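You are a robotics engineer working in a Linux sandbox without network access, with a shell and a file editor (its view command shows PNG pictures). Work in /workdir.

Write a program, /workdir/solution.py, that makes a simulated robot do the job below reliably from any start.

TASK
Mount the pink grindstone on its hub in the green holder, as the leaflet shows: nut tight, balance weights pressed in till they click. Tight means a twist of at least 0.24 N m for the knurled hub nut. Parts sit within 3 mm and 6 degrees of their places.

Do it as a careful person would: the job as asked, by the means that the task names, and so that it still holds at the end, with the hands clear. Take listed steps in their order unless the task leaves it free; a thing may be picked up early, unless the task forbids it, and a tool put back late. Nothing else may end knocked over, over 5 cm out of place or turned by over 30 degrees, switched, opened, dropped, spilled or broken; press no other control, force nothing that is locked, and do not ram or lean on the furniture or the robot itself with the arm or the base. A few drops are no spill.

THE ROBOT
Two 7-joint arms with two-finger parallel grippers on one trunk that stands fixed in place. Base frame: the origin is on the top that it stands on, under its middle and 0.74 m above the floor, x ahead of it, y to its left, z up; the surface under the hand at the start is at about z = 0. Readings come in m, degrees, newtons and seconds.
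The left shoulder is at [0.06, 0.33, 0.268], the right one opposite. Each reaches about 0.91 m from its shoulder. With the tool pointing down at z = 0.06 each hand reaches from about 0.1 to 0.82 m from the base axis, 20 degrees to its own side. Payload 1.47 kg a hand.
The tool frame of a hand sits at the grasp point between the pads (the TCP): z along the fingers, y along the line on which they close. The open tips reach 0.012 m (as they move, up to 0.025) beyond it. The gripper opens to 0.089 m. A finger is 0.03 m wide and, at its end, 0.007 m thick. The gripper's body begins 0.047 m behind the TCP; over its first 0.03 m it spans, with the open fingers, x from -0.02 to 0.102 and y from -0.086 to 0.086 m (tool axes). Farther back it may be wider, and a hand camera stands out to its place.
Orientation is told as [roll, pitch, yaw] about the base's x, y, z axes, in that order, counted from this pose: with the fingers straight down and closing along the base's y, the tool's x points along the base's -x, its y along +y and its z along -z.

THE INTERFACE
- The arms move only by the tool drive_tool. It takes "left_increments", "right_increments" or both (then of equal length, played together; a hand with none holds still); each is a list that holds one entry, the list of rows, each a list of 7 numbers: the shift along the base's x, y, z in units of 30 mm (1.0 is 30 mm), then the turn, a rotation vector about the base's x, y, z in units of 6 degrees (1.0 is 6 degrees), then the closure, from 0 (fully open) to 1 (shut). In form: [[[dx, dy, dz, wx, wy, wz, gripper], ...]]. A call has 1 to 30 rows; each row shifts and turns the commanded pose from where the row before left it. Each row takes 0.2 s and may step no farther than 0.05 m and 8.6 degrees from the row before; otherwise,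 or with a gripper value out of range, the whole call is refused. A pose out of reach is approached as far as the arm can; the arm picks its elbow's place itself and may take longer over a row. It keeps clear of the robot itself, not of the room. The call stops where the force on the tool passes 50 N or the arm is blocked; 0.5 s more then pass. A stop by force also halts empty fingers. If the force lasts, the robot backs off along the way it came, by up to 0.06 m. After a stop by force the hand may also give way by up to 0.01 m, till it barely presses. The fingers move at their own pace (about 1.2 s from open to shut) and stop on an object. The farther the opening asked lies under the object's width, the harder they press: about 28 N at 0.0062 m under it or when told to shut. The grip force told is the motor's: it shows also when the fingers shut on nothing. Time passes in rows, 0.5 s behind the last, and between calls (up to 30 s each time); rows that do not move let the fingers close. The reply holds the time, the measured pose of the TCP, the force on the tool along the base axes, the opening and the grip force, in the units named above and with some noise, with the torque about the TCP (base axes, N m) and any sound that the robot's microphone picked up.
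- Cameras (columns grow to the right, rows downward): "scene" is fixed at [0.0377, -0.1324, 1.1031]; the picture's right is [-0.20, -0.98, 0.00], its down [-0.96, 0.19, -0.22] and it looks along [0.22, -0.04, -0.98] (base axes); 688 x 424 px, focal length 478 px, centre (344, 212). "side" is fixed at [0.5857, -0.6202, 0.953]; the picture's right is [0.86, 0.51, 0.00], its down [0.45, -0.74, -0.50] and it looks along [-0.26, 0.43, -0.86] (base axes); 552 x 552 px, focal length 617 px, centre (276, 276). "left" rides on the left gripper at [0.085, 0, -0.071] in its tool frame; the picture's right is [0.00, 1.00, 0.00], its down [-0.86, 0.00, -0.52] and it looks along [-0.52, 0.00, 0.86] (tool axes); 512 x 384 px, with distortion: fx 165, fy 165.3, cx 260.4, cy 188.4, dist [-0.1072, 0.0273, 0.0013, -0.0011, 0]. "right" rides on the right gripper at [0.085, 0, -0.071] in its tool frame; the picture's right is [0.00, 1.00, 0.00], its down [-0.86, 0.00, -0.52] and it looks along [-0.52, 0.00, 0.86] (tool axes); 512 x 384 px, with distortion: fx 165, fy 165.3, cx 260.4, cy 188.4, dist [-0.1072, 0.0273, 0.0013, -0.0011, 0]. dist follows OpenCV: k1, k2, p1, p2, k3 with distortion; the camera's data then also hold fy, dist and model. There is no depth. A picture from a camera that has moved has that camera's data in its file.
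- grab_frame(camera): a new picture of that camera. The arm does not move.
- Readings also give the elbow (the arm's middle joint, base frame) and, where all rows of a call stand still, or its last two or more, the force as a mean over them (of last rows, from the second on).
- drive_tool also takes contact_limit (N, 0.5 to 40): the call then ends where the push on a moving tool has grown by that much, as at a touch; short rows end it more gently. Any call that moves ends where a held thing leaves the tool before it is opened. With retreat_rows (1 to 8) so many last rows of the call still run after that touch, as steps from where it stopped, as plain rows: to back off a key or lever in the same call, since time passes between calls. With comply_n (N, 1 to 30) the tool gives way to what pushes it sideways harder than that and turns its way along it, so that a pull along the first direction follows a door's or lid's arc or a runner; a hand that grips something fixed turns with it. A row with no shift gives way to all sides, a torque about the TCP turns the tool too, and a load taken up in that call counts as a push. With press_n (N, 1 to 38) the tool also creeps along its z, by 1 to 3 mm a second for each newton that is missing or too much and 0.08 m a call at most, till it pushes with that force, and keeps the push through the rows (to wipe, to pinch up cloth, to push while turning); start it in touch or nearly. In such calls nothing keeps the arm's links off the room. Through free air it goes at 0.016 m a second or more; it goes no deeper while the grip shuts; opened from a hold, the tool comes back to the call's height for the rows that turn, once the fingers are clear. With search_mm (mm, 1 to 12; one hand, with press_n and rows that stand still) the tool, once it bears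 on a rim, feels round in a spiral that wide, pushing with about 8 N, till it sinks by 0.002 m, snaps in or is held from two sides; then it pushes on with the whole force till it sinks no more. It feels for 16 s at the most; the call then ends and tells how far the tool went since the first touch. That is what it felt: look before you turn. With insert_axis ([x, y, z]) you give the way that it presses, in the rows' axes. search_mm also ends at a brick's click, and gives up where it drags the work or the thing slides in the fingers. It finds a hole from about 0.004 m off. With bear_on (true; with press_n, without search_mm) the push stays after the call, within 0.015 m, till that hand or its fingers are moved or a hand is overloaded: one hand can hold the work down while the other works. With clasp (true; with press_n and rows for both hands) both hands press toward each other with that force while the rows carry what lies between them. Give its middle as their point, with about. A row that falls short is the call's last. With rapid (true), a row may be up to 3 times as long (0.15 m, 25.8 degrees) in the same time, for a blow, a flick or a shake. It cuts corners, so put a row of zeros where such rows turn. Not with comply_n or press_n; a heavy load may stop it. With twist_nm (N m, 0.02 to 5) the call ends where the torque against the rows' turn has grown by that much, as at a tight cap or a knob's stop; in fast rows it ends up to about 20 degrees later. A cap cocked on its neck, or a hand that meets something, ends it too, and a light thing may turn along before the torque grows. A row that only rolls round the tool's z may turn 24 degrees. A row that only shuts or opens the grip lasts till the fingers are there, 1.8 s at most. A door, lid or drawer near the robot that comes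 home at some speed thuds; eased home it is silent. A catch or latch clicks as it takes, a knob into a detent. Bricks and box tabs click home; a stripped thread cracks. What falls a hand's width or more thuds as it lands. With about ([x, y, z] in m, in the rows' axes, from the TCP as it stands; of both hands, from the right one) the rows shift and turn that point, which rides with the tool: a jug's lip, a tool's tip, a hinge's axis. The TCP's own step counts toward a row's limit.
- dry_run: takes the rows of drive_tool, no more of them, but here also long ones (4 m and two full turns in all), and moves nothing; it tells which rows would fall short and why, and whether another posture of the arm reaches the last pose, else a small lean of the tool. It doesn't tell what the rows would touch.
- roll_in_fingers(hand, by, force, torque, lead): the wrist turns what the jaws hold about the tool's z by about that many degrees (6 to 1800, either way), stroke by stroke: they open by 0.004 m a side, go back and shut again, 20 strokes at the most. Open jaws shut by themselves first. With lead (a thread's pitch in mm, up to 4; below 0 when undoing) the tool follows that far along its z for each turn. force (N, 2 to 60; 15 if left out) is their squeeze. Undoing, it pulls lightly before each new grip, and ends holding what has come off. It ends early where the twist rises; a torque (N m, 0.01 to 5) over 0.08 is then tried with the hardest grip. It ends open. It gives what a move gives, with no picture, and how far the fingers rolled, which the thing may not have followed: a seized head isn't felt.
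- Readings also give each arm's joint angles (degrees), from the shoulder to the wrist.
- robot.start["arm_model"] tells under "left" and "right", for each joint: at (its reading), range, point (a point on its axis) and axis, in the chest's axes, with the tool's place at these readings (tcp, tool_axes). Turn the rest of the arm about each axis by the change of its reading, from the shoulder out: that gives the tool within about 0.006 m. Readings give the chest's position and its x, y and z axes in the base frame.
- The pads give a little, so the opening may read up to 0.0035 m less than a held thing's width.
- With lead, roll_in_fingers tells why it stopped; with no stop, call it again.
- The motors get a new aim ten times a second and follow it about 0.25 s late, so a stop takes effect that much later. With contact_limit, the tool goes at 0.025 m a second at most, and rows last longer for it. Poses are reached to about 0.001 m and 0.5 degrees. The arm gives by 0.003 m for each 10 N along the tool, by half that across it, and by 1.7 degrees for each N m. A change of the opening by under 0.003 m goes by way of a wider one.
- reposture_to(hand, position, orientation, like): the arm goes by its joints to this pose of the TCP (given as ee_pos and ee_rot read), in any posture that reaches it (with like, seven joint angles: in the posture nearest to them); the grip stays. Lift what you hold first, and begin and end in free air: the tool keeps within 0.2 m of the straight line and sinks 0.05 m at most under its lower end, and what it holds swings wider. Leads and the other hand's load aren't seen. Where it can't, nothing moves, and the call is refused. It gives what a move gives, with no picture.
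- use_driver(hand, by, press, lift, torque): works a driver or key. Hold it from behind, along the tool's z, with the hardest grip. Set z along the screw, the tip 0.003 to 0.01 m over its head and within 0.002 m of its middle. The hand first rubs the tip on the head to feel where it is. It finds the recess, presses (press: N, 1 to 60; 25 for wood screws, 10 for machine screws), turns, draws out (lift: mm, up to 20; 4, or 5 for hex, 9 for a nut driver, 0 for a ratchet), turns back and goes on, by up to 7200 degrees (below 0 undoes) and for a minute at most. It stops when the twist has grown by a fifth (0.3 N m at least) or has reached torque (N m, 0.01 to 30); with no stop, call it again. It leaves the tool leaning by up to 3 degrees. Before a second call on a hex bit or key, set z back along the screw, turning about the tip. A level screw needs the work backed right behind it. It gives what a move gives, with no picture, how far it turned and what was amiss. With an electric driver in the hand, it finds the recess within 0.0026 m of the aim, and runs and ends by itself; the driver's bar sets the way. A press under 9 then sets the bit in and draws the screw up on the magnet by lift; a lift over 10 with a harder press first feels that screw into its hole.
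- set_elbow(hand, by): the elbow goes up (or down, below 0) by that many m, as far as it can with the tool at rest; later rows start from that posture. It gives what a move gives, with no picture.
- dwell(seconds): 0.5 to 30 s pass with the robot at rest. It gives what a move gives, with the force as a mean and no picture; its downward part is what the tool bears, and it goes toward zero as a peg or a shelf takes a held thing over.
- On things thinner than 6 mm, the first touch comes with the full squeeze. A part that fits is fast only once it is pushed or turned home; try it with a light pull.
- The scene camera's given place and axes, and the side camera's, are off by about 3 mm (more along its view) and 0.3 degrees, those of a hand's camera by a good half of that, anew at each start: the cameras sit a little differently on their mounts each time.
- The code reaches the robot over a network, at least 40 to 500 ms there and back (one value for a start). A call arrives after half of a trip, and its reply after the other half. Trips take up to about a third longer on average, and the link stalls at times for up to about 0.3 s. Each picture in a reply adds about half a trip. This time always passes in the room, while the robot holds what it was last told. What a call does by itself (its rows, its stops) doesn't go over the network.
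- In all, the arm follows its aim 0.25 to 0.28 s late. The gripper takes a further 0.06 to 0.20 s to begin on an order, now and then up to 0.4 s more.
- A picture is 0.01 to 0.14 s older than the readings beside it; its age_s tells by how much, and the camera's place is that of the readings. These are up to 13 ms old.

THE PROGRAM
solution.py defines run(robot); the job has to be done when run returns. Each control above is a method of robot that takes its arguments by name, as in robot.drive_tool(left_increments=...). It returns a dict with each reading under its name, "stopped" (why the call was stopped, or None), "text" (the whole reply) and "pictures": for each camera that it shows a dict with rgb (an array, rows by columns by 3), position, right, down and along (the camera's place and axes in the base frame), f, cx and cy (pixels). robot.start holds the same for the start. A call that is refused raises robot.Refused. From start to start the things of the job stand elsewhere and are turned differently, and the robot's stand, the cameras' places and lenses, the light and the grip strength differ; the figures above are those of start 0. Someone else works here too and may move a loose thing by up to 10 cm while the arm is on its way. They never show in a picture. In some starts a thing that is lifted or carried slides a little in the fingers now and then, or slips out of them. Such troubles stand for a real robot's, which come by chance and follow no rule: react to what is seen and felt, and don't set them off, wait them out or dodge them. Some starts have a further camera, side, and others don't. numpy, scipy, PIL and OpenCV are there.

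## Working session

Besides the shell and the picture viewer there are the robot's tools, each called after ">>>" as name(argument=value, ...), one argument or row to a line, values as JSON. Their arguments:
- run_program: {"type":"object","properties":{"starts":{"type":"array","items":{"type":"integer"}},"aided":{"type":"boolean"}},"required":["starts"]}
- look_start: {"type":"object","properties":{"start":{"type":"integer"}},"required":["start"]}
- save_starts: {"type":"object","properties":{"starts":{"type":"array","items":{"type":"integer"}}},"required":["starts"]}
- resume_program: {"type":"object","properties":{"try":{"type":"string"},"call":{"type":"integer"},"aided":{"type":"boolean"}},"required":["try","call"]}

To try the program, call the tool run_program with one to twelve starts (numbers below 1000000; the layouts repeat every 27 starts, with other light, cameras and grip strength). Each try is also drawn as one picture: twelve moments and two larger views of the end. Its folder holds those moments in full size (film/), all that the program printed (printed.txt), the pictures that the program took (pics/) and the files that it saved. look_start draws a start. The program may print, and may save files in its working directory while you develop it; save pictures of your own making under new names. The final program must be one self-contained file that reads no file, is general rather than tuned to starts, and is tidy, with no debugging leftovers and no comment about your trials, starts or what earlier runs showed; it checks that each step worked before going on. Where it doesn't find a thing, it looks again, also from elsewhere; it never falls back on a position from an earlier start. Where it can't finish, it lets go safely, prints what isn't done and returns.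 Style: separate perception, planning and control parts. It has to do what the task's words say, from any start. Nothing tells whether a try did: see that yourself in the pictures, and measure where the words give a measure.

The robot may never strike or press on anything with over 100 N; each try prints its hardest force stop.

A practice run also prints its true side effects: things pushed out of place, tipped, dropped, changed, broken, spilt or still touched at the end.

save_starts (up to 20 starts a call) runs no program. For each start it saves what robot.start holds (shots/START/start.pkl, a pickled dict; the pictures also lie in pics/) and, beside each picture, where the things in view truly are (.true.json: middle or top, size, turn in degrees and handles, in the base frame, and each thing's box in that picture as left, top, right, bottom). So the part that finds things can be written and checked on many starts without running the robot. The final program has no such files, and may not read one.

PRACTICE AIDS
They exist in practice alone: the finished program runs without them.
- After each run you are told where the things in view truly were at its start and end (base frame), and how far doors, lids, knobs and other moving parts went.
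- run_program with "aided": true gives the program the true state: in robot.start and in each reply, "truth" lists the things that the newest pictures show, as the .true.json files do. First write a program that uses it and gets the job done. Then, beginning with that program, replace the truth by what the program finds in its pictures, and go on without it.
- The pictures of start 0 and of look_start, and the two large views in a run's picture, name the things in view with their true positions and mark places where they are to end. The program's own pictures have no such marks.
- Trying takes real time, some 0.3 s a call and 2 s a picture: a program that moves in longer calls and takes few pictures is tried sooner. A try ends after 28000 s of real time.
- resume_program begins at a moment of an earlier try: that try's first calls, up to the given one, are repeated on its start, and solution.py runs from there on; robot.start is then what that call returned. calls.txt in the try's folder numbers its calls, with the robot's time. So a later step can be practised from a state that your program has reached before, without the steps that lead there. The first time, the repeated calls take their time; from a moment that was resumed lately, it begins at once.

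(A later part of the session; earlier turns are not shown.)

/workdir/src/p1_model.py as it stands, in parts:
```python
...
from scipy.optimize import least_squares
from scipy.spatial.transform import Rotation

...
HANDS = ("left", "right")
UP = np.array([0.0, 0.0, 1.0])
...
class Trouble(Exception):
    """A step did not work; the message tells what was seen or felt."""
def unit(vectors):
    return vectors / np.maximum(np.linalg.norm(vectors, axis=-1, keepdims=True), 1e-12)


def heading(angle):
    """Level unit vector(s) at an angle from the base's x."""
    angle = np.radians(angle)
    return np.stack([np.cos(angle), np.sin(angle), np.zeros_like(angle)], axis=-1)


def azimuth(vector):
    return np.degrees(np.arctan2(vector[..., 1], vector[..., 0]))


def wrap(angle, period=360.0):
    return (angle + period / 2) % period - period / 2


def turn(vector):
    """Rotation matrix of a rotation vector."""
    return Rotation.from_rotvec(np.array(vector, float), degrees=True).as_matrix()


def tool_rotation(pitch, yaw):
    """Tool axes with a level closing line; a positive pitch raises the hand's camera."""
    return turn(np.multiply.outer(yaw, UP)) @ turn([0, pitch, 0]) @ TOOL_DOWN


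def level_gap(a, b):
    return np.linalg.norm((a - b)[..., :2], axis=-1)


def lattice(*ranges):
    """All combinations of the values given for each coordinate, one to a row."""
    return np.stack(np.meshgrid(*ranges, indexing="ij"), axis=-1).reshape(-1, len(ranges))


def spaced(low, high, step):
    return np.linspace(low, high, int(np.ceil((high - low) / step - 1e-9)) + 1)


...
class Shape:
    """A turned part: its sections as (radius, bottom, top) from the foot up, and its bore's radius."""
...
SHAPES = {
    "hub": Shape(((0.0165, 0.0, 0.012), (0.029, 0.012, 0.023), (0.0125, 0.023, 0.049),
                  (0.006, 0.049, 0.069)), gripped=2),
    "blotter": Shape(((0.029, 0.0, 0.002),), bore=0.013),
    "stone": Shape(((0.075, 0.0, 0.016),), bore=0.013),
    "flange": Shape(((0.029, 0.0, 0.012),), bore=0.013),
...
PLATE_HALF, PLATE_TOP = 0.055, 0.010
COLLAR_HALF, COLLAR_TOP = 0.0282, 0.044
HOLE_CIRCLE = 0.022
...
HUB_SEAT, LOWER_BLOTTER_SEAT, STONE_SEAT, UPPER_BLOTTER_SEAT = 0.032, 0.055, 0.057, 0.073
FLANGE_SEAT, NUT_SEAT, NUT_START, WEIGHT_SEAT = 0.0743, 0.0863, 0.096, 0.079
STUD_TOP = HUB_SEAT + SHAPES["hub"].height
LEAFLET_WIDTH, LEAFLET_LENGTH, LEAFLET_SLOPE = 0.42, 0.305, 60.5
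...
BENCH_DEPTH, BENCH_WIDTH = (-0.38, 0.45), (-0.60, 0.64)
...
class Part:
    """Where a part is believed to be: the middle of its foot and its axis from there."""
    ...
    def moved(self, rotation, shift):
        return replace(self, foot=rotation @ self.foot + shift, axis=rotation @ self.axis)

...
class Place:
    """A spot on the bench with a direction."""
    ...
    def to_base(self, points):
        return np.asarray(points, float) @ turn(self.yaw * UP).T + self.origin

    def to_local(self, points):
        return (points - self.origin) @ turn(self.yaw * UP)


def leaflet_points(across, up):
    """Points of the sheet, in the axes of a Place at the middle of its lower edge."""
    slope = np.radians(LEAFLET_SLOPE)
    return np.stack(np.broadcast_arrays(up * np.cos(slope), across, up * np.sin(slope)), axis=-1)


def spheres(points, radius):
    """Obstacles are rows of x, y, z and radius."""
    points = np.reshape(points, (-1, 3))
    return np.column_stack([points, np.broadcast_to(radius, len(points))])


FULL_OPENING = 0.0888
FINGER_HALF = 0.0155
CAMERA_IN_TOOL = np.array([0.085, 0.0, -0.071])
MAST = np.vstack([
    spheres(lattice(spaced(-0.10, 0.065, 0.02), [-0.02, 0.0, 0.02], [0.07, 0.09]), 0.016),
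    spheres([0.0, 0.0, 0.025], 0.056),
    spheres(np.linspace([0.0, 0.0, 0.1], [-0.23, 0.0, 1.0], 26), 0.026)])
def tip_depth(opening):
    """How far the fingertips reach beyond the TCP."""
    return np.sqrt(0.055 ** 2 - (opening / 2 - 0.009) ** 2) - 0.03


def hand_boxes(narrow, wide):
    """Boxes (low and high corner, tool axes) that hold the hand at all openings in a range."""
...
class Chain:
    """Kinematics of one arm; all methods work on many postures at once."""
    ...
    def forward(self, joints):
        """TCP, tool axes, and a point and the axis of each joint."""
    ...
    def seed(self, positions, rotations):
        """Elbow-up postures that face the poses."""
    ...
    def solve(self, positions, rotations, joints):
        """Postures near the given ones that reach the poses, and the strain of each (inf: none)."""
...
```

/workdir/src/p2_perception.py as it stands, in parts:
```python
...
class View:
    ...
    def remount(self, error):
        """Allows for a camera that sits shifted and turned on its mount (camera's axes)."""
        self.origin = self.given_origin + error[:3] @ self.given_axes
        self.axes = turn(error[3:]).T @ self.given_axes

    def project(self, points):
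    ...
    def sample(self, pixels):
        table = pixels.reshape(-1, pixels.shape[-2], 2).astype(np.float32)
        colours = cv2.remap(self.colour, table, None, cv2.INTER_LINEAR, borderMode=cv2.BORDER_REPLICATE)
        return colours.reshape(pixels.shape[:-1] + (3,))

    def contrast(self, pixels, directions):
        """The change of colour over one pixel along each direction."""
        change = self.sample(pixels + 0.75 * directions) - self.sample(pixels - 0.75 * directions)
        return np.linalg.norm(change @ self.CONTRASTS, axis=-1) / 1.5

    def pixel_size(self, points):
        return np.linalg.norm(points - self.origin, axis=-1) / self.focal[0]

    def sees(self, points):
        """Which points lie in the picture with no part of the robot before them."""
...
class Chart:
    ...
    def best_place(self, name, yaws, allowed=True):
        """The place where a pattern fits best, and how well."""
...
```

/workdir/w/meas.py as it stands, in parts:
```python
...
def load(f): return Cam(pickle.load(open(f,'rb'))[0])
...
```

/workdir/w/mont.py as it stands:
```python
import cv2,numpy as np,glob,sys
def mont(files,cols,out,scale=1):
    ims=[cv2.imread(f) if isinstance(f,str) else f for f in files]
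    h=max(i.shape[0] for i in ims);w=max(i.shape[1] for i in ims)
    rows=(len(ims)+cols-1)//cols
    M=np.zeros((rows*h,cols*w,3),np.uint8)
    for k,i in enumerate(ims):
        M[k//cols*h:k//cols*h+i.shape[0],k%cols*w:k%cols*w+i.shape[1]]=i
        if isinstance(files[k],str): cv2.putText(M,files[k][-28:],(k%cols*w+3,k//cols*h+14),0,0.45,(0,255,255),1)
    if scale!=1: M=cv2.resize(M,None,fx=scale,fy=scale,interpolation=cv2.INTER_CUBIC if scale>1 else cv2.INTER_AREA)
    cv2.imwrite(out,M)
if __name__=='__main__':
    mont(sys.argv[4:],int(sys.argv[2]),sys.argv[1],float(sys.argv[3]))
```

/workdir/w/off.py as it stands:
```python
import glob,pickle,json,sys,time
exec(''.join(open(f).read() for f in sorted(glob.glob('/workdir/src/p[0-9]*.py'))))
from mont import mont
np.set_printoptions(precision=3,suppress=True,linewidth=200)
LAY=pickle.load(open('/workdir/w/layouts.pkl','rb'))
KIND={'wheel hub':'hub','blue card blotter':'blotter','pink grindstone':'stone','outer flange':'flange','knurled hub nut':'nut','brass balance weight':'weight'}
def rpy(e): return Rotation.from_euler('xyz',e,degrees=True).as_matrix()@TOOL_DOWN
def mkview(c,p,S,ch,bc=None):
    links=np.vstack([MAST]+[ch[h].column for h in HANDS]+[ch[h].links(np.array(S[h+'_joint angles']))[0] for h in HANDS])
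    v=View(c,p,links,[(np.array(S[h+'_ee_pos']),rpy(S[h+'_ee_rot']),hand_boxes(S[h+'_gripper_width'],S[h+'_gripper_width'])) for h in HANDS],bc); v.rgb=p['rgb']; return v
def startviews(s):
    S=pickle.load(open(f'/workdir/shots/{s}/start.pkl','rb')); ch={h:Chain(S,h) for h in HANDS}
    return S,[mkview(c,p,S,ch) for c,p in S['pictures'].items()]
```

```bash
cd /workdir/src && cat > p3_fit.py <<'E'


def find_fixture(chart, name, allowed):
    place, score = chart.best_place(name, np.arange(0, 180, 6), allowed)
    return place if score > 0.35 else None


def pierced(shape, points, eye, nearest):
    """Which lines from points to the eye (part's axes) run through the part, from `nearest` of the way on."""
    rays = eye - points + 1e-12
    closest = -(points * rays)[:, :2].sum(axis=1) / (rays[:, :2] ** 2).sum(axis=1)
    hit = np.zeros(len(points), bool)
    for radius, bottom, top in shape.sections:
        ends = np.sort([(z - points[:, 2]) / rays[:, 2] for z in (bottom + 1e-5, top - 1e-5)], axis=0)
        first, last = np.clip(ends, nearest, 1)
        radii = [level_gap(points + rays * way[:, None], 0) for way in (first, last, np.clip(closest, first, last))]
        hit |= (last > first) & (radii[2] < radius - 1e-4) & (np.maximum(*radii[:2]) > shape.bore + 1e-4)
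    return hit


def outline(view, part):
    """The part's edges that a view shows, in the part's axes: points and the edges' directions.

    Steel parts also show edges within their silhouette. Seen along an edge, its axis is on one side.
    """
    shape, frame = part.shape, part.frame
    eye = (view.origin - part.foot) @ frame
    round_sections = shape.sections[1:] if part.kind == "hub" else shape.sections
    points, directions = [], []
    for radius, bottom, top in round_sections + (((shape.bore, 0.0, shape.height),) if shape.bore else ()):
        around = heading(np.linspace(0, 360, int(np.clip(radius * 2500, 20, 90)), endpoint=False))
        for height in (bottom, top):
            points.append(around * radius + height * UP)
            directions.append(np.cross(UP, around) * (-1 if radius == shape.bore else 1) * np.sign(eye[2] - height))
        if level_gap(eye, 0) > radius != shape.bore:
            heights = spaced(bottom, top, 0.002 / max(level_gap(unit(eye), 0), 0.1))[1:-1]
            for side in (-1, 1):
                bearing = azimuth(eye) + side * np.degrees(np.arccos(radius / level_gap(eye, 0)))
                points.append(heading(bearing) * radius + np.outer(heights, UP))
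                directions.append(np.tile(side * UP, (len(heights), 1)))
    points, directions = np.vstack(points), np.vstack(directions)
    shown = ~pierced(shape, points, eye, 0.0 if part.kind in ("hub", "nut") else -1.0)
    shown &= view.sees(points @ frame.T + part.foot)
    return points[shown], directions[shown]


def edge_pixels(view, points, directions):
    """Where edges lie in the picture, and their normals there."""
    pixels = view.project(points)
    along = unit(view.project(points + 1e-4 * directions) - pixels)
    return pixels, along[:, ::-1] * [-1, 1]


def edge_support(view, pixels, normals):
    """How clearly the picture shows an edge with that normal at each pixel, from 0 to 1."""
    excess = np.maximum(view.contrast(pixels, normals) - view.contrast(pixels, normals[:, ::-1] * [-1, 1]), 0)
    return excess / (excess + 0.05 * (view.sample(pixels).mean(axis=-1) + 0.2))


def seek_edges(view, points, directions, reach):
    """For each model edge, the picture's edge within `reach` pixels: where, normal and weight."""
    pixels, normals = edge_pixels(view, points, directions)
    offsets = np.arange(-reach - 0.25, reach + 0.3, 0.25)
    profile = view.contrast(pixels[:, None] + offsets[:, None] * normals[:, None], normals[:, None])
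    profile = ndimage.gaussian_filter1d(profile, 1.0, axis=1, mode="nearest")
    before, middle, after = profile[:, :-2], profile[:, 1:-1], profile[:, 2:]
    merit = middle * (middle >= before) * (middle > after) * np.exp(-0.5 * (offsets[1:-1] / reach) ** 2)
    best = np.arange(len(pixels)), merit.argmax(axis=1)
    bend = np.maximum(2 * middle[best] - before[best] - after[best], 1e-9)
    offset = offsets[1:-1][best[1]] + 0.125 * np.clip((after[best] - before[best]) / bend, -1, 1)
    found = pixels + offset[:, None] * normals
    return found, normals, edge_support(view, found, normals) * (merit[best] > 0)


def settle(model, spreads, reaches):
    """Parameters near zero with which the edges of model(parameters) lie on those of the pictures."""
    spreads = np.append(spreads, 0.5)
    scaled = np.zeros(len(spreads))
    for reach in reaches:
        targets = [seek_edges(*edges, reach) for edges in model((scaled * spreads)[:-1])]

        def misses(trial):
            *parameters, swell = trial * spreads
            rows = [(((view.project(points) - found) * normals).sum(axis=1) + swell) * weights
                    for (view, points, _), (found, normals, weights) in zip(model(np.array(parameters)), targets)]
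            return np.concatenate(rows + [0.3 * trial])

        scaled = least_squares(misses, scaled, loss="cauchy", f_scale=0.3, max_nfev=12).x
    return (scaled * spreads)[:-1]


def fit_part(views, guesses, slides, reach, pivots=()):
    """The pose near one of the guesses whose edges the pictures show best, and how well.

    The part may shift along `slides` (by `reach` along the first two) and turn about `pivots`.
    """
    slides, pivots = np.array(slides), np.reshape(pivots, (-1, 3))
    step = min(view.pixel_size(guesses[0].middle) for view in views)
    shifts = lattice(*[spaced(-reach, reach, step)] * 2) @ slides[:2]

    def edges(part):
        found = [(view, *outline(view, part)) for view in views]
        return [(view, points @ part.frame.T + part.foot, directions @ part.frame.T)
                for view, points, directions in found if len(points) >= 8]

    def support(part, offsets):
        rows = [edge_support(view, view.project(points + offsets[:, None]), edge_pixels(view, points, directions)[1])
                for view, points, directions in edges(part)]
        return np.hstack(rows).mean(axis=1) if rows else np.zeros(len(offsets))

    scores = np.array([support(guess, shifts) for guess in guesses])
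    if not scores.any():
        return guesses[0], 0.0
    guess, shift = np.unravel_index(scores.argmax(), scores.shape)
    start = guesses[guess].moved(np.eye(3), shifts[shift])
    shown = edges(start)

    def motion(parameters):
        rotation = turn(parameters[len(slides):] @ pivots)
        return rotation, start.middle - rotation @ start.middle + parameters[:len(slides)] @ slides

    def model(parameters):
        rotation, offset = motion(parameters)
        return [(view, points @ rotation.T + offset, directions @ rotation.T) for view, points, directions in shown]

    part = start.moved(*motion(settle(model, [0.003] * len(slides) + [8.0] * len(pivots), (2.0, 1.25))))
    return part, float(support(part, np.zeros((1, 3)))[0])


def holder_edges(view, holder):
    """The plate's silhouette and the collar's upper edge, in the holder's axes."""
    eye = holder.to_local(view.origin)
    points, directions = [], []
    for outward in heading(np.arange(0.0, 360.0, 90.0)):
        along = np.cross(UP, outward)
        for half, height in ((PLATE_HALF, PLATE_TOP * (eye @ outward < PLATE_HALF)), (COLLAR_HALF, COLLAR_TOP)):
            points.append(half * (outward + np.outer(np.linspace(-0.8, 0.8, 14), along)) + height * UP)
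            directions.append(np.tile(along, (14, 1)))
    points, directions = np.vstack(points), np.vstack(directions)
    shown = view.sees(holder.to_base(points)) & ~pierced(Shape(((0.034, 0.0, COLLAR_TOP),)), points, eye, 0.0)
    return points[shown], directions[shown]


def calibrate(views, holder):
    """The holder's exact place and each hand camera's mounting error, from pictures of the holder."""
    near = [view for view in views if view.camera in HANDS and view.pixel_size(holder.origin) < 0.0022]
    shown = [entry for entry in ((view, *holder_edges(view, holder)) for view in near) if len(entry[1]) > 40]
    if {view.camera for view, _, _ in shown} != set(HANDS):
        raise Trouble("the hands' cameras do not show the holder")

    def unpack(parameters):
        place = Place(holder.origin + [*parameters[:2], 0], holder.yaw + parameters[2])
        return place, dict(zip(HANDS, parameters[3:].reshape(2, 6)))

    def model(parameters):
        place, errors = unpack(parameters)
        for view, _, _ in shown:
            view.remount(errors[view.camera])
        return [(view, place.to_base(points), place.to_base(directions) - place.origin)
                for view, points, directions in shown]

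    return unpack(settle(model, [0.01, 0.01, 5.0] + 2 * ([0.002] * 3 + [0.15] * 3), (5.0, 3.0, 1.5)))
E
cat > p5_planning.py <<'E'


# ======================================================================================
# Planning: grips, postures and ways that keep clear of everything else
# ======================================================================================

YAWS = np.arange(0.0, 360.0, 15.0)
CARRY_HEIGHT = STUD_TOP + 0.022
JAW_ROOM = 0.014
CRADLE_PITCH, CRADLE_WIDE, CRADLE_CLOSE, CRADLE_DROP = 33.0, 0.093, 0.074, 0.008
FIXTURE_SIZES = {"crate": (0.103, 0.15, 0.103, 0.014), "block": (0.0625, 0.017, 0.011, 0.003),
                 "board": (0.08, 0.03, 0.006, 0.003)}


def part_spheres(part):
    """Points all over a part."""
    points = []
    for radius, bottom, top in part.shape.sections:
        for circle in spaced(0, radius, 0.012)[1:]:
            around = heading(spaced(0, 360, np.degrees((0.004 if circle == radius else 0.012) / circle))[1:])
            points += [around * circle + height * UP
                       for height in (spaced(bottom, top, 0.016) if circle == radius else [top])]
    return spheres(np.vstack(points) @ part.frame.T + part.foot, 0.0)


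def slab_spheres(place, half_x, half_y, top, radius):
    step = max(0.008, 2 * radius)
    return spheres(place.to_base(lattice(spaced(-half_x, half_x, step), spaced(-half_y, half_y, step),
                                         spaced(0, top, 0.05)[1:])), radius)


@dataclass
class Bench:
    """All that is known of the bench."""
    holder: Place
    leaflet: Place
    parts: list = field(default_factory=list)
    fixtures: dict = field(default_factory=dict)
    stands: list = field(default_factory=list)

    def loose(self, kind=None):
        return [part for part in self.parts if not part.mounted and kind in (None, part.kind)]

    def covers(self, points, margin):
        local = self.holder.to_local(points)
        return ((local[..., 0] > BENCH_DEPTH[0] + margin) & (local[..., 0] < BENCH_DEPTH[1] - margin)
                & (local[..., 1] > BENCH_WIDTH[0] + margin) & (local[..., 1] < BENCH_WIDTH[1] - margin))

    def wall_room(self, points):
        """Distance from the walls behind and beside the bench."""
        local = self.holder.to_local(points)
        return np.min([BENCH_DEPTH[1] - local[..., 0], local[..., 1] - BENCH_WIDTH[0],
                       BENCH_WIDTH[1] + 0.15 - local[..., 1]], axis=0)

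    def obstacles(self, without=()):
        sheet = lattice(spaced(-LEAFLET_WIDTH / 2, LEAFLET_WIDTH / 2, 0.02), spaced(0, LEAFLET_LENGTH, 0.02))
        rows = [MAST, spheres(self.leaflet.to_base(leaflet_points(*sheet.T)), 0.014),
                slab_spheres(self.holder, PLATE_HALF, PLATE_HALF, PLATE_TOP, 0.0),
                slab_spheres(self.holder, COLLAR_HALF, COLLAR_HALF, COLLAR_TOP, 0.0),
                spheres(self.holder.to_base(lattice([-0.044, 0.044], [-0.044, 0.044], [PLATE_TOP])), 0.007)]
        rows += [slab_spheres(place, *FIXTURE_SIZES[name]) for name, place in self.fixtures.items()]
        return np.vstack(rows + self.stands + [part_spheres(part) for part in self.parts if part not in without])


@dataclass
class Stance:
    """A pose of a hand in free air, with the arm's posture there."""
    hand: str
    position: np.ndarray
    rotation: np.ndarray
    joints: np.ndarray
    cost: float = 0.0


def pitch_of(held):
    """The tool's pitch at which a held part is upright."""
    return np.degrees(np.arctan2(held.axis[0], -held.axis[2]))


def held_part(kind, pitch, across, height):
    """A part in the tool's axes: its axis meets the fingers' ends at `across`, at `height` over its foot."""
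    axis = tool_rotation(pitch, 0.0).T @ UP
    return Part(kind, np.array([across, 0.0, tip_depth(SHAPES[kind].grip_width)]) - height * axis, axis)


def grips(part):
    """Ways to hold a part such that it can be mounted from there, the best first, each with a cost."""
    if part.kind == "weight":
        # Near the fingers' side, and leaning away from it: the nut stands right beside the hole.
        for lean, side in itertools.product((45, 35) if part.lying else (0, 15, 28, 40), (1, -1)):
            across = FINGER_HALF - 0.005 / np.cos(np.radians(lean))
            sink = (FINGER_HALF + across) * np.sin(np.radians(lean))
            height = 0.0125 if part.lying else max(0.0105, 0.002 + sink)
            yield held_part("weight", side * lean, side * across, height), 0 if part.lying else (lean / 22) ** 2
        return
    lowest = {"hub": 0.029, "flange": 0.0025, "nut": 0.005, "blotter": -min(0.004, part.foot[2] - 0.0003)}[part.kind]
    for pitch in (0, 15, -15, 30, -30, 45, -45):
        across = -0.009 * np.clip(pitch / 30, -1, 1)
        height = lowest + (FINGER_HALF - abs(across)) * np.sin(np.radians(abs(pitch)))
        yield held_part(part.kind, pitch, across, height), (pitch / 25) ** 2


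def pick_rotations(part, held):
    """Tool axes with which a part that lies as it does comes to be held in the given way."""
    if not part.lying:
        return tool_rotation(pitch_of(held), YAWS)
    along = azimuth(part.axis)
    return part.frame @ tool_rotation(pitch_of(held), np.array([along, along + 180]))


def crowding(clearance, least=0.002):
    """The cost of passing close to something."""
    return np.where(clearance < least, np.inf, 3 * np.exp(-np.maximum(clearance - least, 0) / 0.005))


class Planner:
    def __init__(self, chains, bench):
        self.chains, self.bench = chains, bench
        self.columns = np.vstack([chain.column for chain in chains.values()])

    def obstacles(self, without=()):
        return np.vstack([self.bench.obstacles(without), self.columns])

    def arm_spheres(self, hand, joints):
        """Spheres that hold an arm and its hand in all the given postures."""
        chain = self.chains[hand]
        tcp, tool, _, _ = chain.forward(joints)
        rows = [spheres(tcp + tool @ centre, radius) for centre, radius in (
            ([0, 0, -0.01], 0.06), ([0, 0, -0.08], 0.085), ([0, 0, -0.15], 0.06), (CAMERA_IN_TOOL, 0.045))]
        return np.vstack(rows + [chain.links(joints).reshape(-1, 4)])

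    def clearance(self, hand, positions, rotations, joints, boxes, obstacles, held=None):
        """For each pose, the least distance of arm, hand and held part from the obstacles."""
        centres, halves = boxes.mean(axis=1), (boxes[:, 1] - boxes[:, 0]) / 2
        chain = self.chains[hand]
        apart = obstacles[level_gap(obstacles[:, :3], chain.shoulder) > 0.001]
        least = []
        for position, rotation, links in zip(positions, rotations, chain.links(joints)):
            local = (obstacles[:, :3] - position) @ rotation
            near = np.linalg.norm(local - [0, 0, -0.09], axis=1) - obstacles[:, 3] < 0.23
            local, radii = local[near], obstacles[near, 3]
            beyond = np.abs(local[:, None] - centres) - halves
            gaps = [np.linalg.norm(np.maximum(beyond, 0), axis=2).min(axis=1) - radii,
                    sphere_gaps(links, apart), self.bench.wall_room(links[:, :3]) - links[:, 3],
                    self.bench.wall_room(centres @ rotation.T + position) - 0.05]
            floors = position[2] + centres @ rotation[2] - halves @ np.abs(rotation[2])
            gaps.append(np.where(floors > 0, floors + 0.05 * (boxes[:, 0, 2] > -0.035), floors))
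            if held is not None:
                along = (local - held.foot) @ held.axis
                aside = np.linalg.norm(np.cross(local - held.foot, held.axis), axis=1)
                gaps += [np.hypot(np.maximum(aside - radius, 0), along - np.clip(along, bottom, top)) - radii
                         for radius, bottom, top in held.shape.sections]
            least.append(np.concatenate(gaps).min())
        return np.array(least)

    def postures(self, hand, positions, rotations):
        """For each pose the easiest posture, and its strain."""
        chain = self.chains[hand]
        seeds = chain.seed(positions, rotations)
        seeds = np.vstack([seeds, seeds * [1, 1, 1, 1, 1, 1, -1]])
        joints, strain = chain.solve(np.tile(positions, (2, 1)), np.tile(rotations, (2, 1, 1)), seeds)
        best = np.arange(len(positions)) + len(positions) * strain.reshape(2, -1).argmin(axis=0)
        return joints[best], strain[best]

    def stances(self, hand, positions, rotations, rise, boxes, obstacles, held=None, least=0.002):
        """The stances `rise` above the poses from which the hand can go straight down to them."""
        low, strain = self.postures(hand, positions, rotations)
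        reached = np.isfinite(strain)
        if not reached.any():
            return []
        positions, rotations, low, strain = positions[reached], rotations[reached], low[reached], strain[reached]
        high, high_strain = self.chains[hand].solve(positions + rise * UP, rotations, low)
        clearance = np.min([self.clearance(hand, positions + share * rise * UP, rotations, low + share * (high - low),
                                           boxes, obstacles, held if share > 0.2 else None)
                            for share in ((0.0, 0.12, 0.25, 0.42, 0.6, 1.0) if rise else (1.0,))], axis=0)
        costs = np.maximum(strain, high_strain) + crowding(clearance, least) + (np.abs(high - low).max(axis=1) / 40) ** 4
        return [Stance(hand, position + rise * UP, rotation, joints, cost)
                for position, rotation, joints, cost in zip(positions, rotations, high, costs) if cost < 8]

    def placings(self, hand, held, seats):
        """Stances above the seats (foot and tool yaw) from which a held part can be set down upright."""
        feet, yaws = (np.array(column) for column in zip(*seats))
        rotations = tool_rotation(pitch_of(held), yaws)
        width = held.shape.grip_width
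        stack = [part for part in self.bench.parts if part.mounted] if feet[0, 2] > PLATE_TOP else []
        return self.stances(hand, feet - rotations @ held.foot, rotations, CARRY_HEIGHT - feet[0, 2],
                            hand_boxes(width, width + JAW_ROOM), self.obstacles(stack))

    def pickings(self, hand, part, held):
        rotations = pick_rotations(part, held)
        width = part.shape.grip_width
        return self.stances(hand, part.foot - rotations @ held.foot, rotations,
                            max(CARRY_HEIGHT - part.foot[2], 0.04), hand_boxes(width, width + JAW_ROOM),
                            self.obstacles([part]), held)

    def picking(self, part, seats=None, spoilt=(), ways=None):
        """The best stance above a part and the grip to take from it, or None.

        `seats` gives for a grip where the part must be able to go; `spoilt` are stances that failed.
        """
        best = None
        for held, grip_cost in ways or grips(part):
            for hand in HANDS:
                if best is not None and best[0].cost <= grip_cost + 0.1:
                    return best
                stances = [replace(stance, cost=stance.cost + 4 * sum(alike(stance, bad) for bad in spoilt))
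                           for stance in self.pickings(hand, part, held)]
                onward = [0.0]
                if stances and seats:
                    onward = [stance.cost for stance in self.placings(hand, held, seats(held))]
                if stances and onward:
                    stance = cheapest(stances)
                    stance.cost += grip_cost + min(onward)
                    if best is None or stance.cost < best[0].cost:
                        best = stance, held
        return best

    def outlooks(self, hand, eyes, pitches, opening, yaws=YAWS):
        """Stances that put the hand's camera at one of the given places, the first ones for choice."""
        found = []
        for rank, eye in enumerate(eyes):
            rotations = np.vstack([tool_rotation(pitch, yaws) for pitch in pitches])
            stances = self.stances(hand, eye - rotations @ CAMERA_IN_TOOL, rotations, 0.0,
                                   hand_boxes(opening, opening), self.obstacles(), least=0.012)
            found += [replace(stance, cost=stance.cost + 0.5 * rank) for stance in stances]
            if found and cheapest(found).cost < 0.5 * (rank + 1):
                break
        return found

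    def rests(self, hand):
        """Stances high up and near the shoulder."""
        bearings = np.arange(-120.0, 121.0, 20.0)
        positions = self.chains[hand].shoulder + 0.27 * heading(bearings) + 0.04 * UP
        return self.stances(hand, positions, tool_rotation(0.0, bearings + 180), 0.0,
                            hand_boxes(0.0, FULL_OPENING), self.obstacles(), least=0.03)

    def routes(self, start, goal, opening, held, others):
        """Lists of stances by which an arm gets to a goal with room to spare, the shortest first."""
        hand, chain = goal.hand, self.chains[goal.hand]
        obstacles, boxes = np.vstack([self.obstacles(), others]), hand_boxes(opening, opening)
        nodes, checked = [start, goal], {}

        def clear(first, second):
            if (first, second) not in checked:
                joints = sweep([nodes[first].joints, nodes[second].joints])
                positions, rotations, _, _ = chain.forward(joints)
                room = self.clearance(hand, positions, rotations, joints, boxes, obstacles, held)
                checked[first, second] = room.min() >= min(0.015, room[0] - 0.003 if first == 0 else 1,
                                                           room[-1] - 0.003 if second == 1 else 1)
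            return checked[first, second]

        if clear(0, 1):
            yield [goal]
        for end, rise in itertools.product((start, goal), (0.05, 0.12, 0.2)):
            joints, strain = chain.solve(end.position[None] + rise * UP, end.rotation[None], end.joints[None])
            if np.isfinite(strain[0]):
                nodes.append(Stance(hand, end.position + rise * UP, end.rotation, joints[0]))
        nodes += self.rests(hand)[::2]
        lengths = [[60 + np.abs(a.joints - b.joints) @ [1, 1, 1, 1, 0.5, 0.5, 0.3] for b in nodes] for a in nodes]
        ways = [(0, *vias, 1) for count in (1, 2, 3) for vias in itertools.permutations(range(2, len(nodes)), count)]
        for way in sorted(ways, key=lambda way: sum(lengths[a][b] for a, b in zip(way, way[1:]))):
            if all(clear(a, b) for a, b in zip(way, way[1:])):
                yield [nodes[index] for index in way[1:]]

    def cradle_costs(self, foot, bearings, without):
        """For each bearing of the left hand: the cost of cradling the stone there, and the stances above."""
        boxes, obstacles = hand_boxes(FULL_OPENING, FULL_OPENING), self.obstacles(without)
        top = foot * [1, 1, 0] + CARRY_HEIGHT * UP
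        costs, stances, links = np.zeros(len(bearings)), [], []
        for hand in HANDS:
            positions, rotations = cradle_pose(hand, top, bearings, CRADLE_WIDE)
            joints, strain = self.postures(hand, positions, rotations)
            stances.append([Stance(hand, *pose) for pose in zip(positions, rotations, joints)])
            links.append(self.chains[hand].links(joints))
            room = self.clearance(hand, positions, rotations, joints, boxes, obstacles)
            for centre, spread in (((foot + top) / 2, CRADLE_WIDE), (foot, CRADLE_WIDE), (foot, CRADLE_CLOSE)):
                positions, rotations = cradle_pose(hand, centre, bearings, spread)
                joints, more = self.chains[hand].solve(positions, rotations, joints)
                strain = np.maximum(strain, more)
                room = np.minimum(room, self.clearance(hand, positions, rotations, joints, boxes, obstacles))
            costs += strain + crowding(room, 0.003)
        between = np.array([sphere_gaps(left, right).min() for left, right in zip(*links)])
        return costs + crowding(between / 4), list(zip(*stances))

    def cradling(self, stone):
        """The stances above the stone and the bearings at which to take it up and set it down, or None."""
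        bearings = np.arange(-15.0, 196.0, 5.0)
        stack = [part for part in self.bench.parts if part.mounted]
        taking, stances = self.cradle_costs(stone.foot, bearings, [stone])
        setting, _ = self.cradle_costs(self.bench.holder.origin + (STONE_SEAT - 0.01) * UP, bearings, stack + [stone])
        costs = taking[:, None] + setting + np.abs(bearings[:, None] - bearings) / 50
        first, last = np.unravel_index(costs.argmin(), costs.shape)
        return (stances[first], bearings[first], bearings[last], costs.min()) if costs.min() < 12 else None


def cradle_pose(hand, foot, bearing, spread):
    """The open fingers slope in under the stone's rim, the two hands from opposite sides."""
    bearing = bearing + (0 if hand == "left" else 180)
    return foot + spread * heading(bearing) - CRADLE_DROP * UP, tool_rotation(CRADLE_PITCH, bearing)


def sphere_gaps(first, second):
    """For each of the first spheres, the gap to the nearest of the second."""
    return (cdist(first[:, :3], second[:, :3]) - second[:, 3]).min(axis=1) - first[:, 3]


def sweep(postures):
    """Postures along straight ways of the joints from one to the next."""
    return np.vstack([np.linspace(a, b, 3 + int(np.abs((b - a) * [1, 1, 1, 1, 0.6, 0.6, 0.3]).max() / 4))
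                      for a, b in zip(postures, postures[1:])])


def cheapest(stances, joints=None):
    """The stance that costs least, with the way there from the given postures of the arms."""
    return min(stances, key=lambda stance: stance.cost + (
        np.abs(stance.joints - joints[stance.hand]).max() / 400 if joints else 0))


def alike(first, second):
    return first.hand == second.hand and np.trace(first.rotation.T @ second.rotation) > 2.8
E
sed -i 's/^from scipy.spatial.transform import Rotation/from scipy.spatial.distance import cdist\nfrom scipy.spatial.transform import Rotation/' p1_model.py
cd ../w && cat >> off.py <<'E'
def truepart(t):
    k=KIND[t['name']];c=np.array(t['centre'])
    if t['tilt']>45:
        ax=heading(float(t['yaw']));return Part(k,c-ax*SHAPES[k].height/2,ax)
    return Part(k,np.array([c[0],c[1],t['foot_top_z'][0]]))
def truebench(s):
    l=LAY[s];lf=[t for t in l['T'] if t['name']=='leaflet'][0]
    b=Bench(Place(np.array([*l['H'],0]),l['yaw']),Place(np.array([*lf['centre'][:2],0])-heading(lf['yaw']+90.)*0.0965,lf['yaw']+90))
    b.fixtures['crate']=Place(b.holder.to_base([0.338,-0.41,0]),l['yaw']+3)
    for t in l['T']:
        if t['name'] in KIND: b.parts.append(truepart(t))
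        n=t['name'].split()[-1]
        if n in('block','board'): b.fixtures[n]=Place(np.array([*t['centre'][:2],0]),t['yaw'])
        if n=='rest': b.stands.append(spheres(np.array([*t['centre'][:2],0.025])+0.026*heading(YAWS),0.01))
    return b
def yp(R): return round(float(wrap(azimuth(R[:,1])-90))),round(float(np.degrees(np.arctan2(R[2,0],-R[2,2]))))
E
cat > t.py <<'E'
from off import *
for s in (map(int,sys.argv[1:]) if sys.argv[1:] else LAY):
    S=pickle.load(open(f'/workdir/shots/{s}/start.pkl','rb')); ch={h:Chain(S,h) for h in HANDS}
    b=truebench(s);P=Planner(ch,b);H=b.holder.origin;t0=time.time();out=[]
    for k,z in (('hub',HUB_SEAT),('blotter',LOWER_BLOTTER_SEAT),('stone',STONE_SEAT),('blotter',UPPER_BLOTTER_SEAT),('flange',FLANGE_SEAT),('nut',NUT_SEAT),('weight',0),('weight',1),('weight',2)):
        if not b.loose(k): continue
        p=b.loose(k)[0]
        if k=='stone':
            r=P.cradling(p);out.append('st:'+(f'{r[1]:.0f}>{r[2]:.0f} c{r[3]:.1f}' if r else 'NONE'))
        else:
            seats=(lambda held:[(H+HOLE_CIRCLE*heading(a)+WEIGHT_SEAT*UP,a+180*(held.middle[0]<0)) for a in b.holder.yaw+np.array([60.,180,300])]) if k=='weight' else (lambda held:[(H+z*UP,y) for y in YAWS])
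            r=P.picking(p,seats);out.append(k[:2]+':'+(f'{r[0].hand[0]}{yp(r[0].rotation)[1]} c{r[0].cost:.1f}' if r else f'NONE{(b.holder.to_local(p.foot)*1000).round()[:2]}'))
        p.mounted=True;p.foot=H+(z if k!='weight' else 0.079)*UP;p.axis=UP
    print(s,' | '.join(out),round(time.time()-t0),flush=True)
E
python3 t.py
```

```text
0 hu:l0 c0.2 | bl:r0 c2.2 | st:50>110 c5.6 | bl:r0 c1.2 | fl:l0 c0.1 | nu:r0 c0.2 | we:l0 c0.1 | we:r-28 c2.2 | we:NONE[ 60. -18.] 6
1 hu:l-15 c1.8 | bl:r0 c2.2 | st:115>110 c7.2 | bl:r0 c1.2 | fl:r-15 c0.5 | nu:l15 c0.5 | we:l0 c0.9 | we:r0 c0.1 | we:l0 c0.1 8
2 hu:l0 c0.2 | bl:r0 c2.2 | st:95>125 c1.7 | bl:r0 c1.1 | fl:r0 c0.0 | nu:r0 c0.1 | we:l0 c0.0 | we:l0 c0.2 | we:l0 c0.3 5
3 hu:r-15 c0.6 | bl:l0 c2.3 | st:NONE | bl:r0 c1.1 | fl:r0 c0.1 | nu:l0 c0.1 | we:r0 c0.2 | we:l0 c0.1 | we:r0 c0.3 5
4 hu:r-15 c0.6 | bl:l0 c2.3 | st:NONE | bl:r0 c1.1 | fl:r0 c0.1 | nu:r15 c0.4 | we:r-15 c1.4 | we:r0 c0.2 | we:l-28 c2.0 5
5 hu:l0 c0.2 | bl:r0 c2.2 | st:120>120 c1.4 | bl:r0 c1.2 | fl:l-15 c0.8 | nu:l0 c0.1 | we:l0 c0.1 | we:l0 c0.1 | we:l0 c0.2 5
6 hu:l0 c0.2 | bl:r0 c2.2 | st:60>125 c4.8 | bl:r0 c1.2 | fl:r0 c0.3 | nu:l0 c0.0 | we:l0 c0.0 | we:r0 c0.7 | we:l0 c0.1 5
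7 hu:r0 c0.2 | bl:l0 c2.2 | st:70>80 c2.2 | bl:r0 c1.1 | fl:r0 c0.1 | nu:l15 c0.4 | we:l0 c0.5 | we:l0 c0.0 | we:l0 c0.1 5
8 hu:l0 c0.4 | bl:r0 c2.2 | st:NONE | bl:r0 c1.2 | fl:r0 c0.1 | nu:l0 c0.0 | we:l0 c0.1 | we:l0 c0.3 | we:r0 c0.1 4
9 hu:l0 c0.2 | bl:r0 c2.3 | st:NONE | bl:r0 c1.2 | fl:l0 c0.0 | nu:r0 c0.0 | we:l0 c0.0 | we:l0 c0.3 | we:l15 c1.5 5
10 hu:r0 c0.2 | bl:r0 c2.2 | st:105>125 c1.7 | bl:r0 c1.1 | fl:r0 c0.1 | nu:l0 c0.1 | we:l0 c1.6 | we:l0 c0.0 | we:l0 c0.1 4
11 hu:r0 c0.2 | bl:r0 c2.3 | st:105>120 c1.2 | bl:l0 c1.2 | fl:l15 c0.8 | nu:r0 c0.0 | we:l0 c0.0 | we:r0 c0.1 | we:r0 c0.4 5
12 hu:r-30 c2.0 | bl:l0 c2.3 | st:NONE | bl:l0 c1.2 | fl:l0 c0.3 | nu:l15 c0.4 | we:l0 c0.3 | we:l0 c0.1 | we:r0 c0.1 5
13 hu:l-15 c0.7 | bl:l0 c2.3 | st:NONE | bl:r0 c1.1 | fl:r0 c0.0 | nu:l0 c0.3 | we:l15 c3.1 | we:r-15 c0.7 | we:l15 c3.0 7
15 hu:l0 c0.2 | bl:r-15 c1.7 | st:130>135 c1.8 | bl:r0 c0.1 | fl:l0 c0.5 | nu:l15 c2.7 | we:l0 c0.0 | we:l15 c2.2 | we:l0 c0.2 5
16 hu:r-15 c0.6 | bl:r0 c2.2 | st:95>115 c2.2 | bl:r0 c1.2 | fl:l0 c0.1 | nu:l0 c0.2 | we:r-15 c1.0 | we:r0 c0.5 | we:NONE[83. -7.] 4
17 hu:l0 c0.2 | bl:r0 c2.2 | st:NONE | bl:r0 c1.2 | fl:l-15 c0.5 | nu:l0 c1.6 | we:l0 c0.1 | we:r-15 c2.6 | we:r0 c0.3 7
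18 hu:l15 c0.5 | bl:l0 c2.3 | st:120>120 c1.6 | bl:l0 c1.2 | fl:l-30 c1.8 | nu:l0 c0.1 | we:l0 c0.1 | we:r0 c0.0 | we:r0 c0.2 5
19 hu:l0 c0.6 | bl:r-15 c1.4 | st:NONE | bl:r0 c0.1 | fl:l0 c2.6 | nu:r0 c0.3 | we:r-15 c0.7 | we:l0 c0.1 | we:r0 c0.1 3
20 hu:l0 c0.5 | bl:r-15 c2.7 | st:NONE | bl:r0 c0.1 | fl:r-15 c1.9 | nu:l15 c1.9 | we:r0 c0.2 | we:r-15 c1.3 | we:r0 c0.6 5
21 hu:r0 c0.3 | bl:r-15 c2.4 | st:NONE | bl:r0 c1.1 | fl:r-15 c0.4 | nu:r0 c0.1 | we:l0 c0.8 | we:l-28 c2.5 | we:l0 c0.3 6
22 hu:r0 c0.3 | bl:l0 c2.2 | st:65>80 c3.2 | bl:l0 c1.1 | fl:l0 c0.1 | nu:l0 c0.6 | we:l0 c0.1 | we:l0 c0.3 5
23 hu:l0 c0.2 | bl:r0 c2.2 | st:130>120 c4.6 | bl:r0 c1.2 | fl:l0 c0.4 | nu:r0 c0.2 | we:l15 c0.5 | we:l0 c0.1 | we:r0 c0.0 4
24 hu:l0 c0.3 | bl:r0 c2.2 | st:NONE | bl:r0 c1.2 | fl:r-15 c0.7 | nu:r0 c0.1 | we:r-15 c0.8 | we:r0 c0.3 | we:r0 c0.2 5
26 hu:l-15 c0.6 | bl:r0 c2.2 | st:70>80 c1.8 | bl:r0 c1.2 | fl:NONE[-48. 308.] | nu:r0 c0.3 | we:NONE[-181. -237.] | we:l0 c0.3 | we:r0 c0.1 5
```

```bash
cd /workdir/w && cp t.py plan_test.py && cat > t.py <<'E'
import off
from off import *
for s in (map(int,sys.argv[1:]) if sys.argv[1:] else LAY):
    S=pickle.load(open(f'/workdir/shots/{s}/start.pkl','rb')); ch={h:Chain(S,h) for h in HANDS}
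    b=truebench(s);P=Planner(ch,b);H=b.holder.origin;t0=time.time();out=[]
    for k,z in (('hub',HUB_SEAT),('blotter',LOWER_BLOTTER_SEAT)):
        p=b.loose(k)[0];p.mounted=True;p.foot=H+z*UP
    for w,corner in ((0.0888,-0.006),(0.05,-0.006),(0.0888,0.005),(0.05,0.005),(0.0888,0.009)):
        c,sn=np.cos(np.radians(33)),np.sin(np.radians(33));t=tip_depth(w)
        off.FULL_OPENING=w;off.CRADLE_DROP=-(corner+t*c-0.0155*sn)
        r=np.sqrt(0.075**2-w*w/4)+t*sn+0.0155*c;off.CRADLE_WIDE=r+0.007;off.CRADLE_CLOSE=r+min(corner,0)*sn/c
        r=P.cradling(b.loose('stone')[0]);out.append((f'{r[1]:4.0f}>{r[2]:3.0f} c{r[3]:4.1f}' if r else 'NONE          '))
    print(s,' | '.join(out),round(time.time()-t0),flush=True)
E
python3 t.py
```

```text
0   50>105 c 4.0 |   60> 80 c 2.1 |   50>120 c 2.7 |   60> 80 c 1.8 |   50> 80 c 2.4 2
1  110>110 c 4.2 |  120>120 c 5.0 |  110>110 c 2.8 |  125>120 c 4.1 |  110>110 c 2.6 2
2   95>125 c 1.5 |  110>125 c 1.2 |  100>125 c 1.3 |  110>125 c 1.0 |  100>125 c 1.2 2
3 NONE           | NONE           | NONE           | NONE           | NONE           2
4 NONE           |  150>155 c 4.0 |  155>155 c 3.4 |  150>150 c 2.7 |  155>155 c 2.8 2
5  120>120 c 0.6 |  120>120 c 0.7 |  120>120 c 0.3 |  120>120 c 0.3 |  120>120 c 0.2 2
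6   60>125 c 3.3 |   65>125 c 2.3 |   60> 75 c 2.5 |   70> 80 c 1.8 |   65> 75 c 2.3 2
7   70> 80 c 2.0 |   80> 80 c 1.7 |  110>125 c 1.3 |   80> 80 c 1.4 |  110>125 c 1.1 2
8 NONE           |  115>100 c 2.7 |  120>125 c 3.0 |  115>125 c 1.4 |  120>125 c 2.1 2
9 NONE           |  100>120 c 4.6 |  125>120 c 2.3 |  100>120 c 1.9 |  125>120 c 1.8 2
10  105>125 c 1.4 |  115>125 c 1.4 |  110>125 c 1.0 |  115>125 c 1.0 |  110>125 c 1.0 2
11  105>120 c 0.9 |  135>120 c 1.2 |  110>120 c 0.6 |  135>120 c 0.8 |  110>120 c 0.6 2
12 NONE           | NONE           |   75> 75 c 3.2 |   75> 75 c 3.3 |   75> 75 c 2.0 2
13 NONE           |  140>120 c 3.4 |  145>125 c 2.9 |  140>125 c 2.2 |  140>125 c 2.4 2
15  130>135 c 1.6 |  110> 95 c 1.5 |  120>120 c 0.4 |  120>120 c 0.4 |  120>120 c 0.3 2
16  100>115 c 1.8 |   90> 95 c 2.5 |  105>115 c 1.1 |  110>115 c 1.4 |  105>115 c 1.0 2
17  155>120 c 4.7 |  155>120 c 4.5 |  150>120 c 2.4 |  120>120 c 2.0 |  120>120 c 1.6 2
18  120>120 c 0.9 |  125>120 c 1.2 |  120>120 c 0.4 |  125>120 c 0.7 |  120>120 c 0.4 2
19 NONE           | NONE           |   65>115 c 3.4 |  110>115 c 3.4 |   95>115 c 2.2 2
20  120>120 c 3.9 |  110>115 c 2.4 |  120>120 c 1.9 |  110>115 c 1.7 |  120>120 c 1.5 2
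21 NONE           |   65> 80 c 4.2 |   65> 80 c 3.5 |   65> 80 c 2.4 |   65> 80 c 3.0 2
22   65> 80 c 2.4 |   65> 80 c 1.8 |   65> 80 c 1.7 |   65> 80 c 1.4 |   70> 80 c 1.5 3
23  130>120 c 2.5 |  120>120 c 0.6 |  120>120 c 0.7 |  120>120 c 0.3 |  120>120 c 0.5 2
24  120>120 c 5.0 |  130>120 c 3.3 |  125>120 c 2.6 |  130>120 c 2.8 |  125>120 c 2.2 2
26   75> 75 c 1.5 |   90> 90 c 1.5 |   75> 75 c 1.2 |   90> 90 c 1.2 |   75> 75 c 1.2 2
```

```bash
cd /workdir/w && cat > t.py <<'E'
import off
from off import *
np.set_printoptions(precision=1,linewidth=250)
for s in (3,12,19):
    S=pickle.load(open(f'/workdir/shots/{s}/start.pkl','rb')); ch={h:Chain(S,h) for h in HANDS}
    b=truebench(s);P=Planner(ch,b);H=b.holder.origin
    for k,z in (('hub',HUB_SEAT),('blotter',LOWER_BLOTTER_SEAT)):
        p=b.loose(k)[0];p.mounted=True;p.foot=H+z*UP
    st=b.loose('stone')[0];be=np.arange(10,190,10.);print(s,st.foot*1000,' '.join(f'{x:4.0f}' for x in be))
    for w,corner in ((0.045,-0.005),(0.045,0.007)):
        c,sn=np.cos(np.radians(33)),np.sin(np.radians(33));t=tip_depth(w)
        off.CRADLE_DROP=-(corner+t*c-0.0155*sn)
        r=np.sqrt(0.075**2-w*w/4)+t*sn+0.0155*c;L=[]
        for h in HANDS:
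            p,R=cradle_pose(h,st.foot,be,r+0.005);q,strain=P.postures(h,p,R);L.append(ch[h].links(q))
            print(f'{h:6} strain         ',' '.join(f'{x:4.1f}' for x in strain));print(f'{h:6} room           ',' '.join(f'{x:4.0f}' for x in 1000*P.clearance(h,p,R,q,hand_boxes(w,w),P.obstacles([st]))))
        print('between               ',' '.join(f'{1000*sphere_gaps(a,c).min():4.0f}' for a,c in zip(*L)))
E
python3 t.py
```

```text
3 [ 352. -205.   30.]   10   20   30   40   50   60   70   80   90  100  110  120  130  140  150  160  170  180
left   strain           4.4  0.1  0.1  0.1  0.2  0.2  0.3  0.4  0.6  0.9  0.1  0.0  0.4  0.8  0.5  0.4  0.3  0.2
left   room             -15  -14  -13    1    5    0    0    0    0    0   -4    0    0   -6    0   11   23    2
right  strain           inf  inf  inf  inf  inf  1.7  0.4  0.3  0.2  0.2  0.2  0.2  0.3  0.4  0.7  1.0  1.3  1.8
right  room             -31  -33  -34  -20   -3   -0    8   20   25   19   18   24   13   -0  -14  -14  -18  -19
between                 299  295  289  266  226  243  242  242  241  220  252  244  215  176  143  109   73   40
left   strain           inf  0.1  0.1  0.1  0.2  0.2  0.3  0.4  0.5  0.8  0.1  0.0  0.7  0.7  0.5  0.4  0.3  0.2
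left   room             -14  -14   -7    7   13    4    0    0    0    0    0    0    0    3    8   17   28   -2
right  strain           inf  inf  inf  inf  inf  inf  0.4  0.2  0.2  0.1  0.1  0.2  0.3  0.4  0.6  0.9  1.3  1.8
right  room             -35  -37  -38  -26    6    7   17   28   33   26   26   29   18    5  -12  -14  -14  -14
between                 297  294  287  269  273  244  245  244  244  222  252  240  210  175  141  106   69   35
12 [ 487. -297.   30.]   10   20   30   40   50   60   70   80   90  100  110  120  130  140  150  160  170  180
left   strain           inf  inf  inf  inf  inf  0.1  0.1  0.1  0.2  0.2  0.1  0.0  0.0  0.1  0.2  0.2  0.1  0.1
left   room              11    4    3   21   20   27   32   34   18    6    0    0    0    0    0    0    1   18
right  strain           1.6  1.5  1.0  0.7  0.5  0.3  0.2  0.2  0.1  0.1  0.1  0.1  0.2  0.4  0.8  1.3  2.0  inf
right  room              16    3   -0   -1   -3   -3   -3   -3   -3   -2   -3    4   15   33   41   41   41   29
between                 204  198  224  241  254  254  256  255  254  254  239  229  203  169  127   83   41    1
left   strain           inf  inf  inf  inf  inf  0.1  0.1  0.1  0.2  0.2  0.1  0.0  0.0  0.1  0.2  0.2  0.1  0.1
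left   room              15   10    9   26   25   32   38   39   25   14    0    0    0    0    0    0   10   23
right  strain           inf  1.4  0.9  0.6  0.4  0.3  0.2  0.2  0.1  0.1  0.1  0.1  0.2  0.4  0.8  1.3  2.0  inf
right  room              24   12   10    9    7    6    6    6    6    6    6    9   22   37   45   45   45   33
between                 199  199  226  244  255  255  256  256  255  254  237  225  200  165  122   78   36   -5
19 [ 427. -285.   30.]   10   20   30   40   50   60   70   80   90  100  110  120  130  140  150  160  170  180
left   strain           inf  inf  inf  1.3  0.1  0.1  0.2  0.2  0.3  0.3  0.1  0.0  0.1  0.3  0.3  0.2  0.2  0.1
left   room              -4  -10   -7   11   19   20   25   36   27   11    1    0    0    0    0    0    0    5
right  strain           inf  inf  1.2  0.7  0.5  0.4  0.3  0.2  0.1  0.1  0.1  0.2  0.4  0.6  0.9  1.4  2.0  inf
right  room              14    5   -3   -3   -3   -3   -3   -3   -2   -3    4   14   30   41   41   41   32   13
between                 151  217  235  247  247  250  251  253  253  227  228  214  190  159  120   82   45    6
left   strain           inf  inf  inf  1.3  0.1  0.1  0.2  0.2  0.3  0.3  0.1  0.0  0.1  0.3  0.3  0.2  0.2  0.1
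left   room              -1   -3   -3   15   25   26   31   42   33   21   10    0    0    0    0    0    0    7
right  strain           inf  inf  1.2  0.7  0.4  0.3  0.2  0.2  0.1  0.1  0.1  0.2  0.3  0.6  0.9  1.4  2.0  inf
right  room               9    8    6    6    6    6    6    6    6    6   10   21   35   45   45   45   35   17
between                 284  214  235  250  249  251  252  254  253  226  222  210  187  155  116   77   41    1
```

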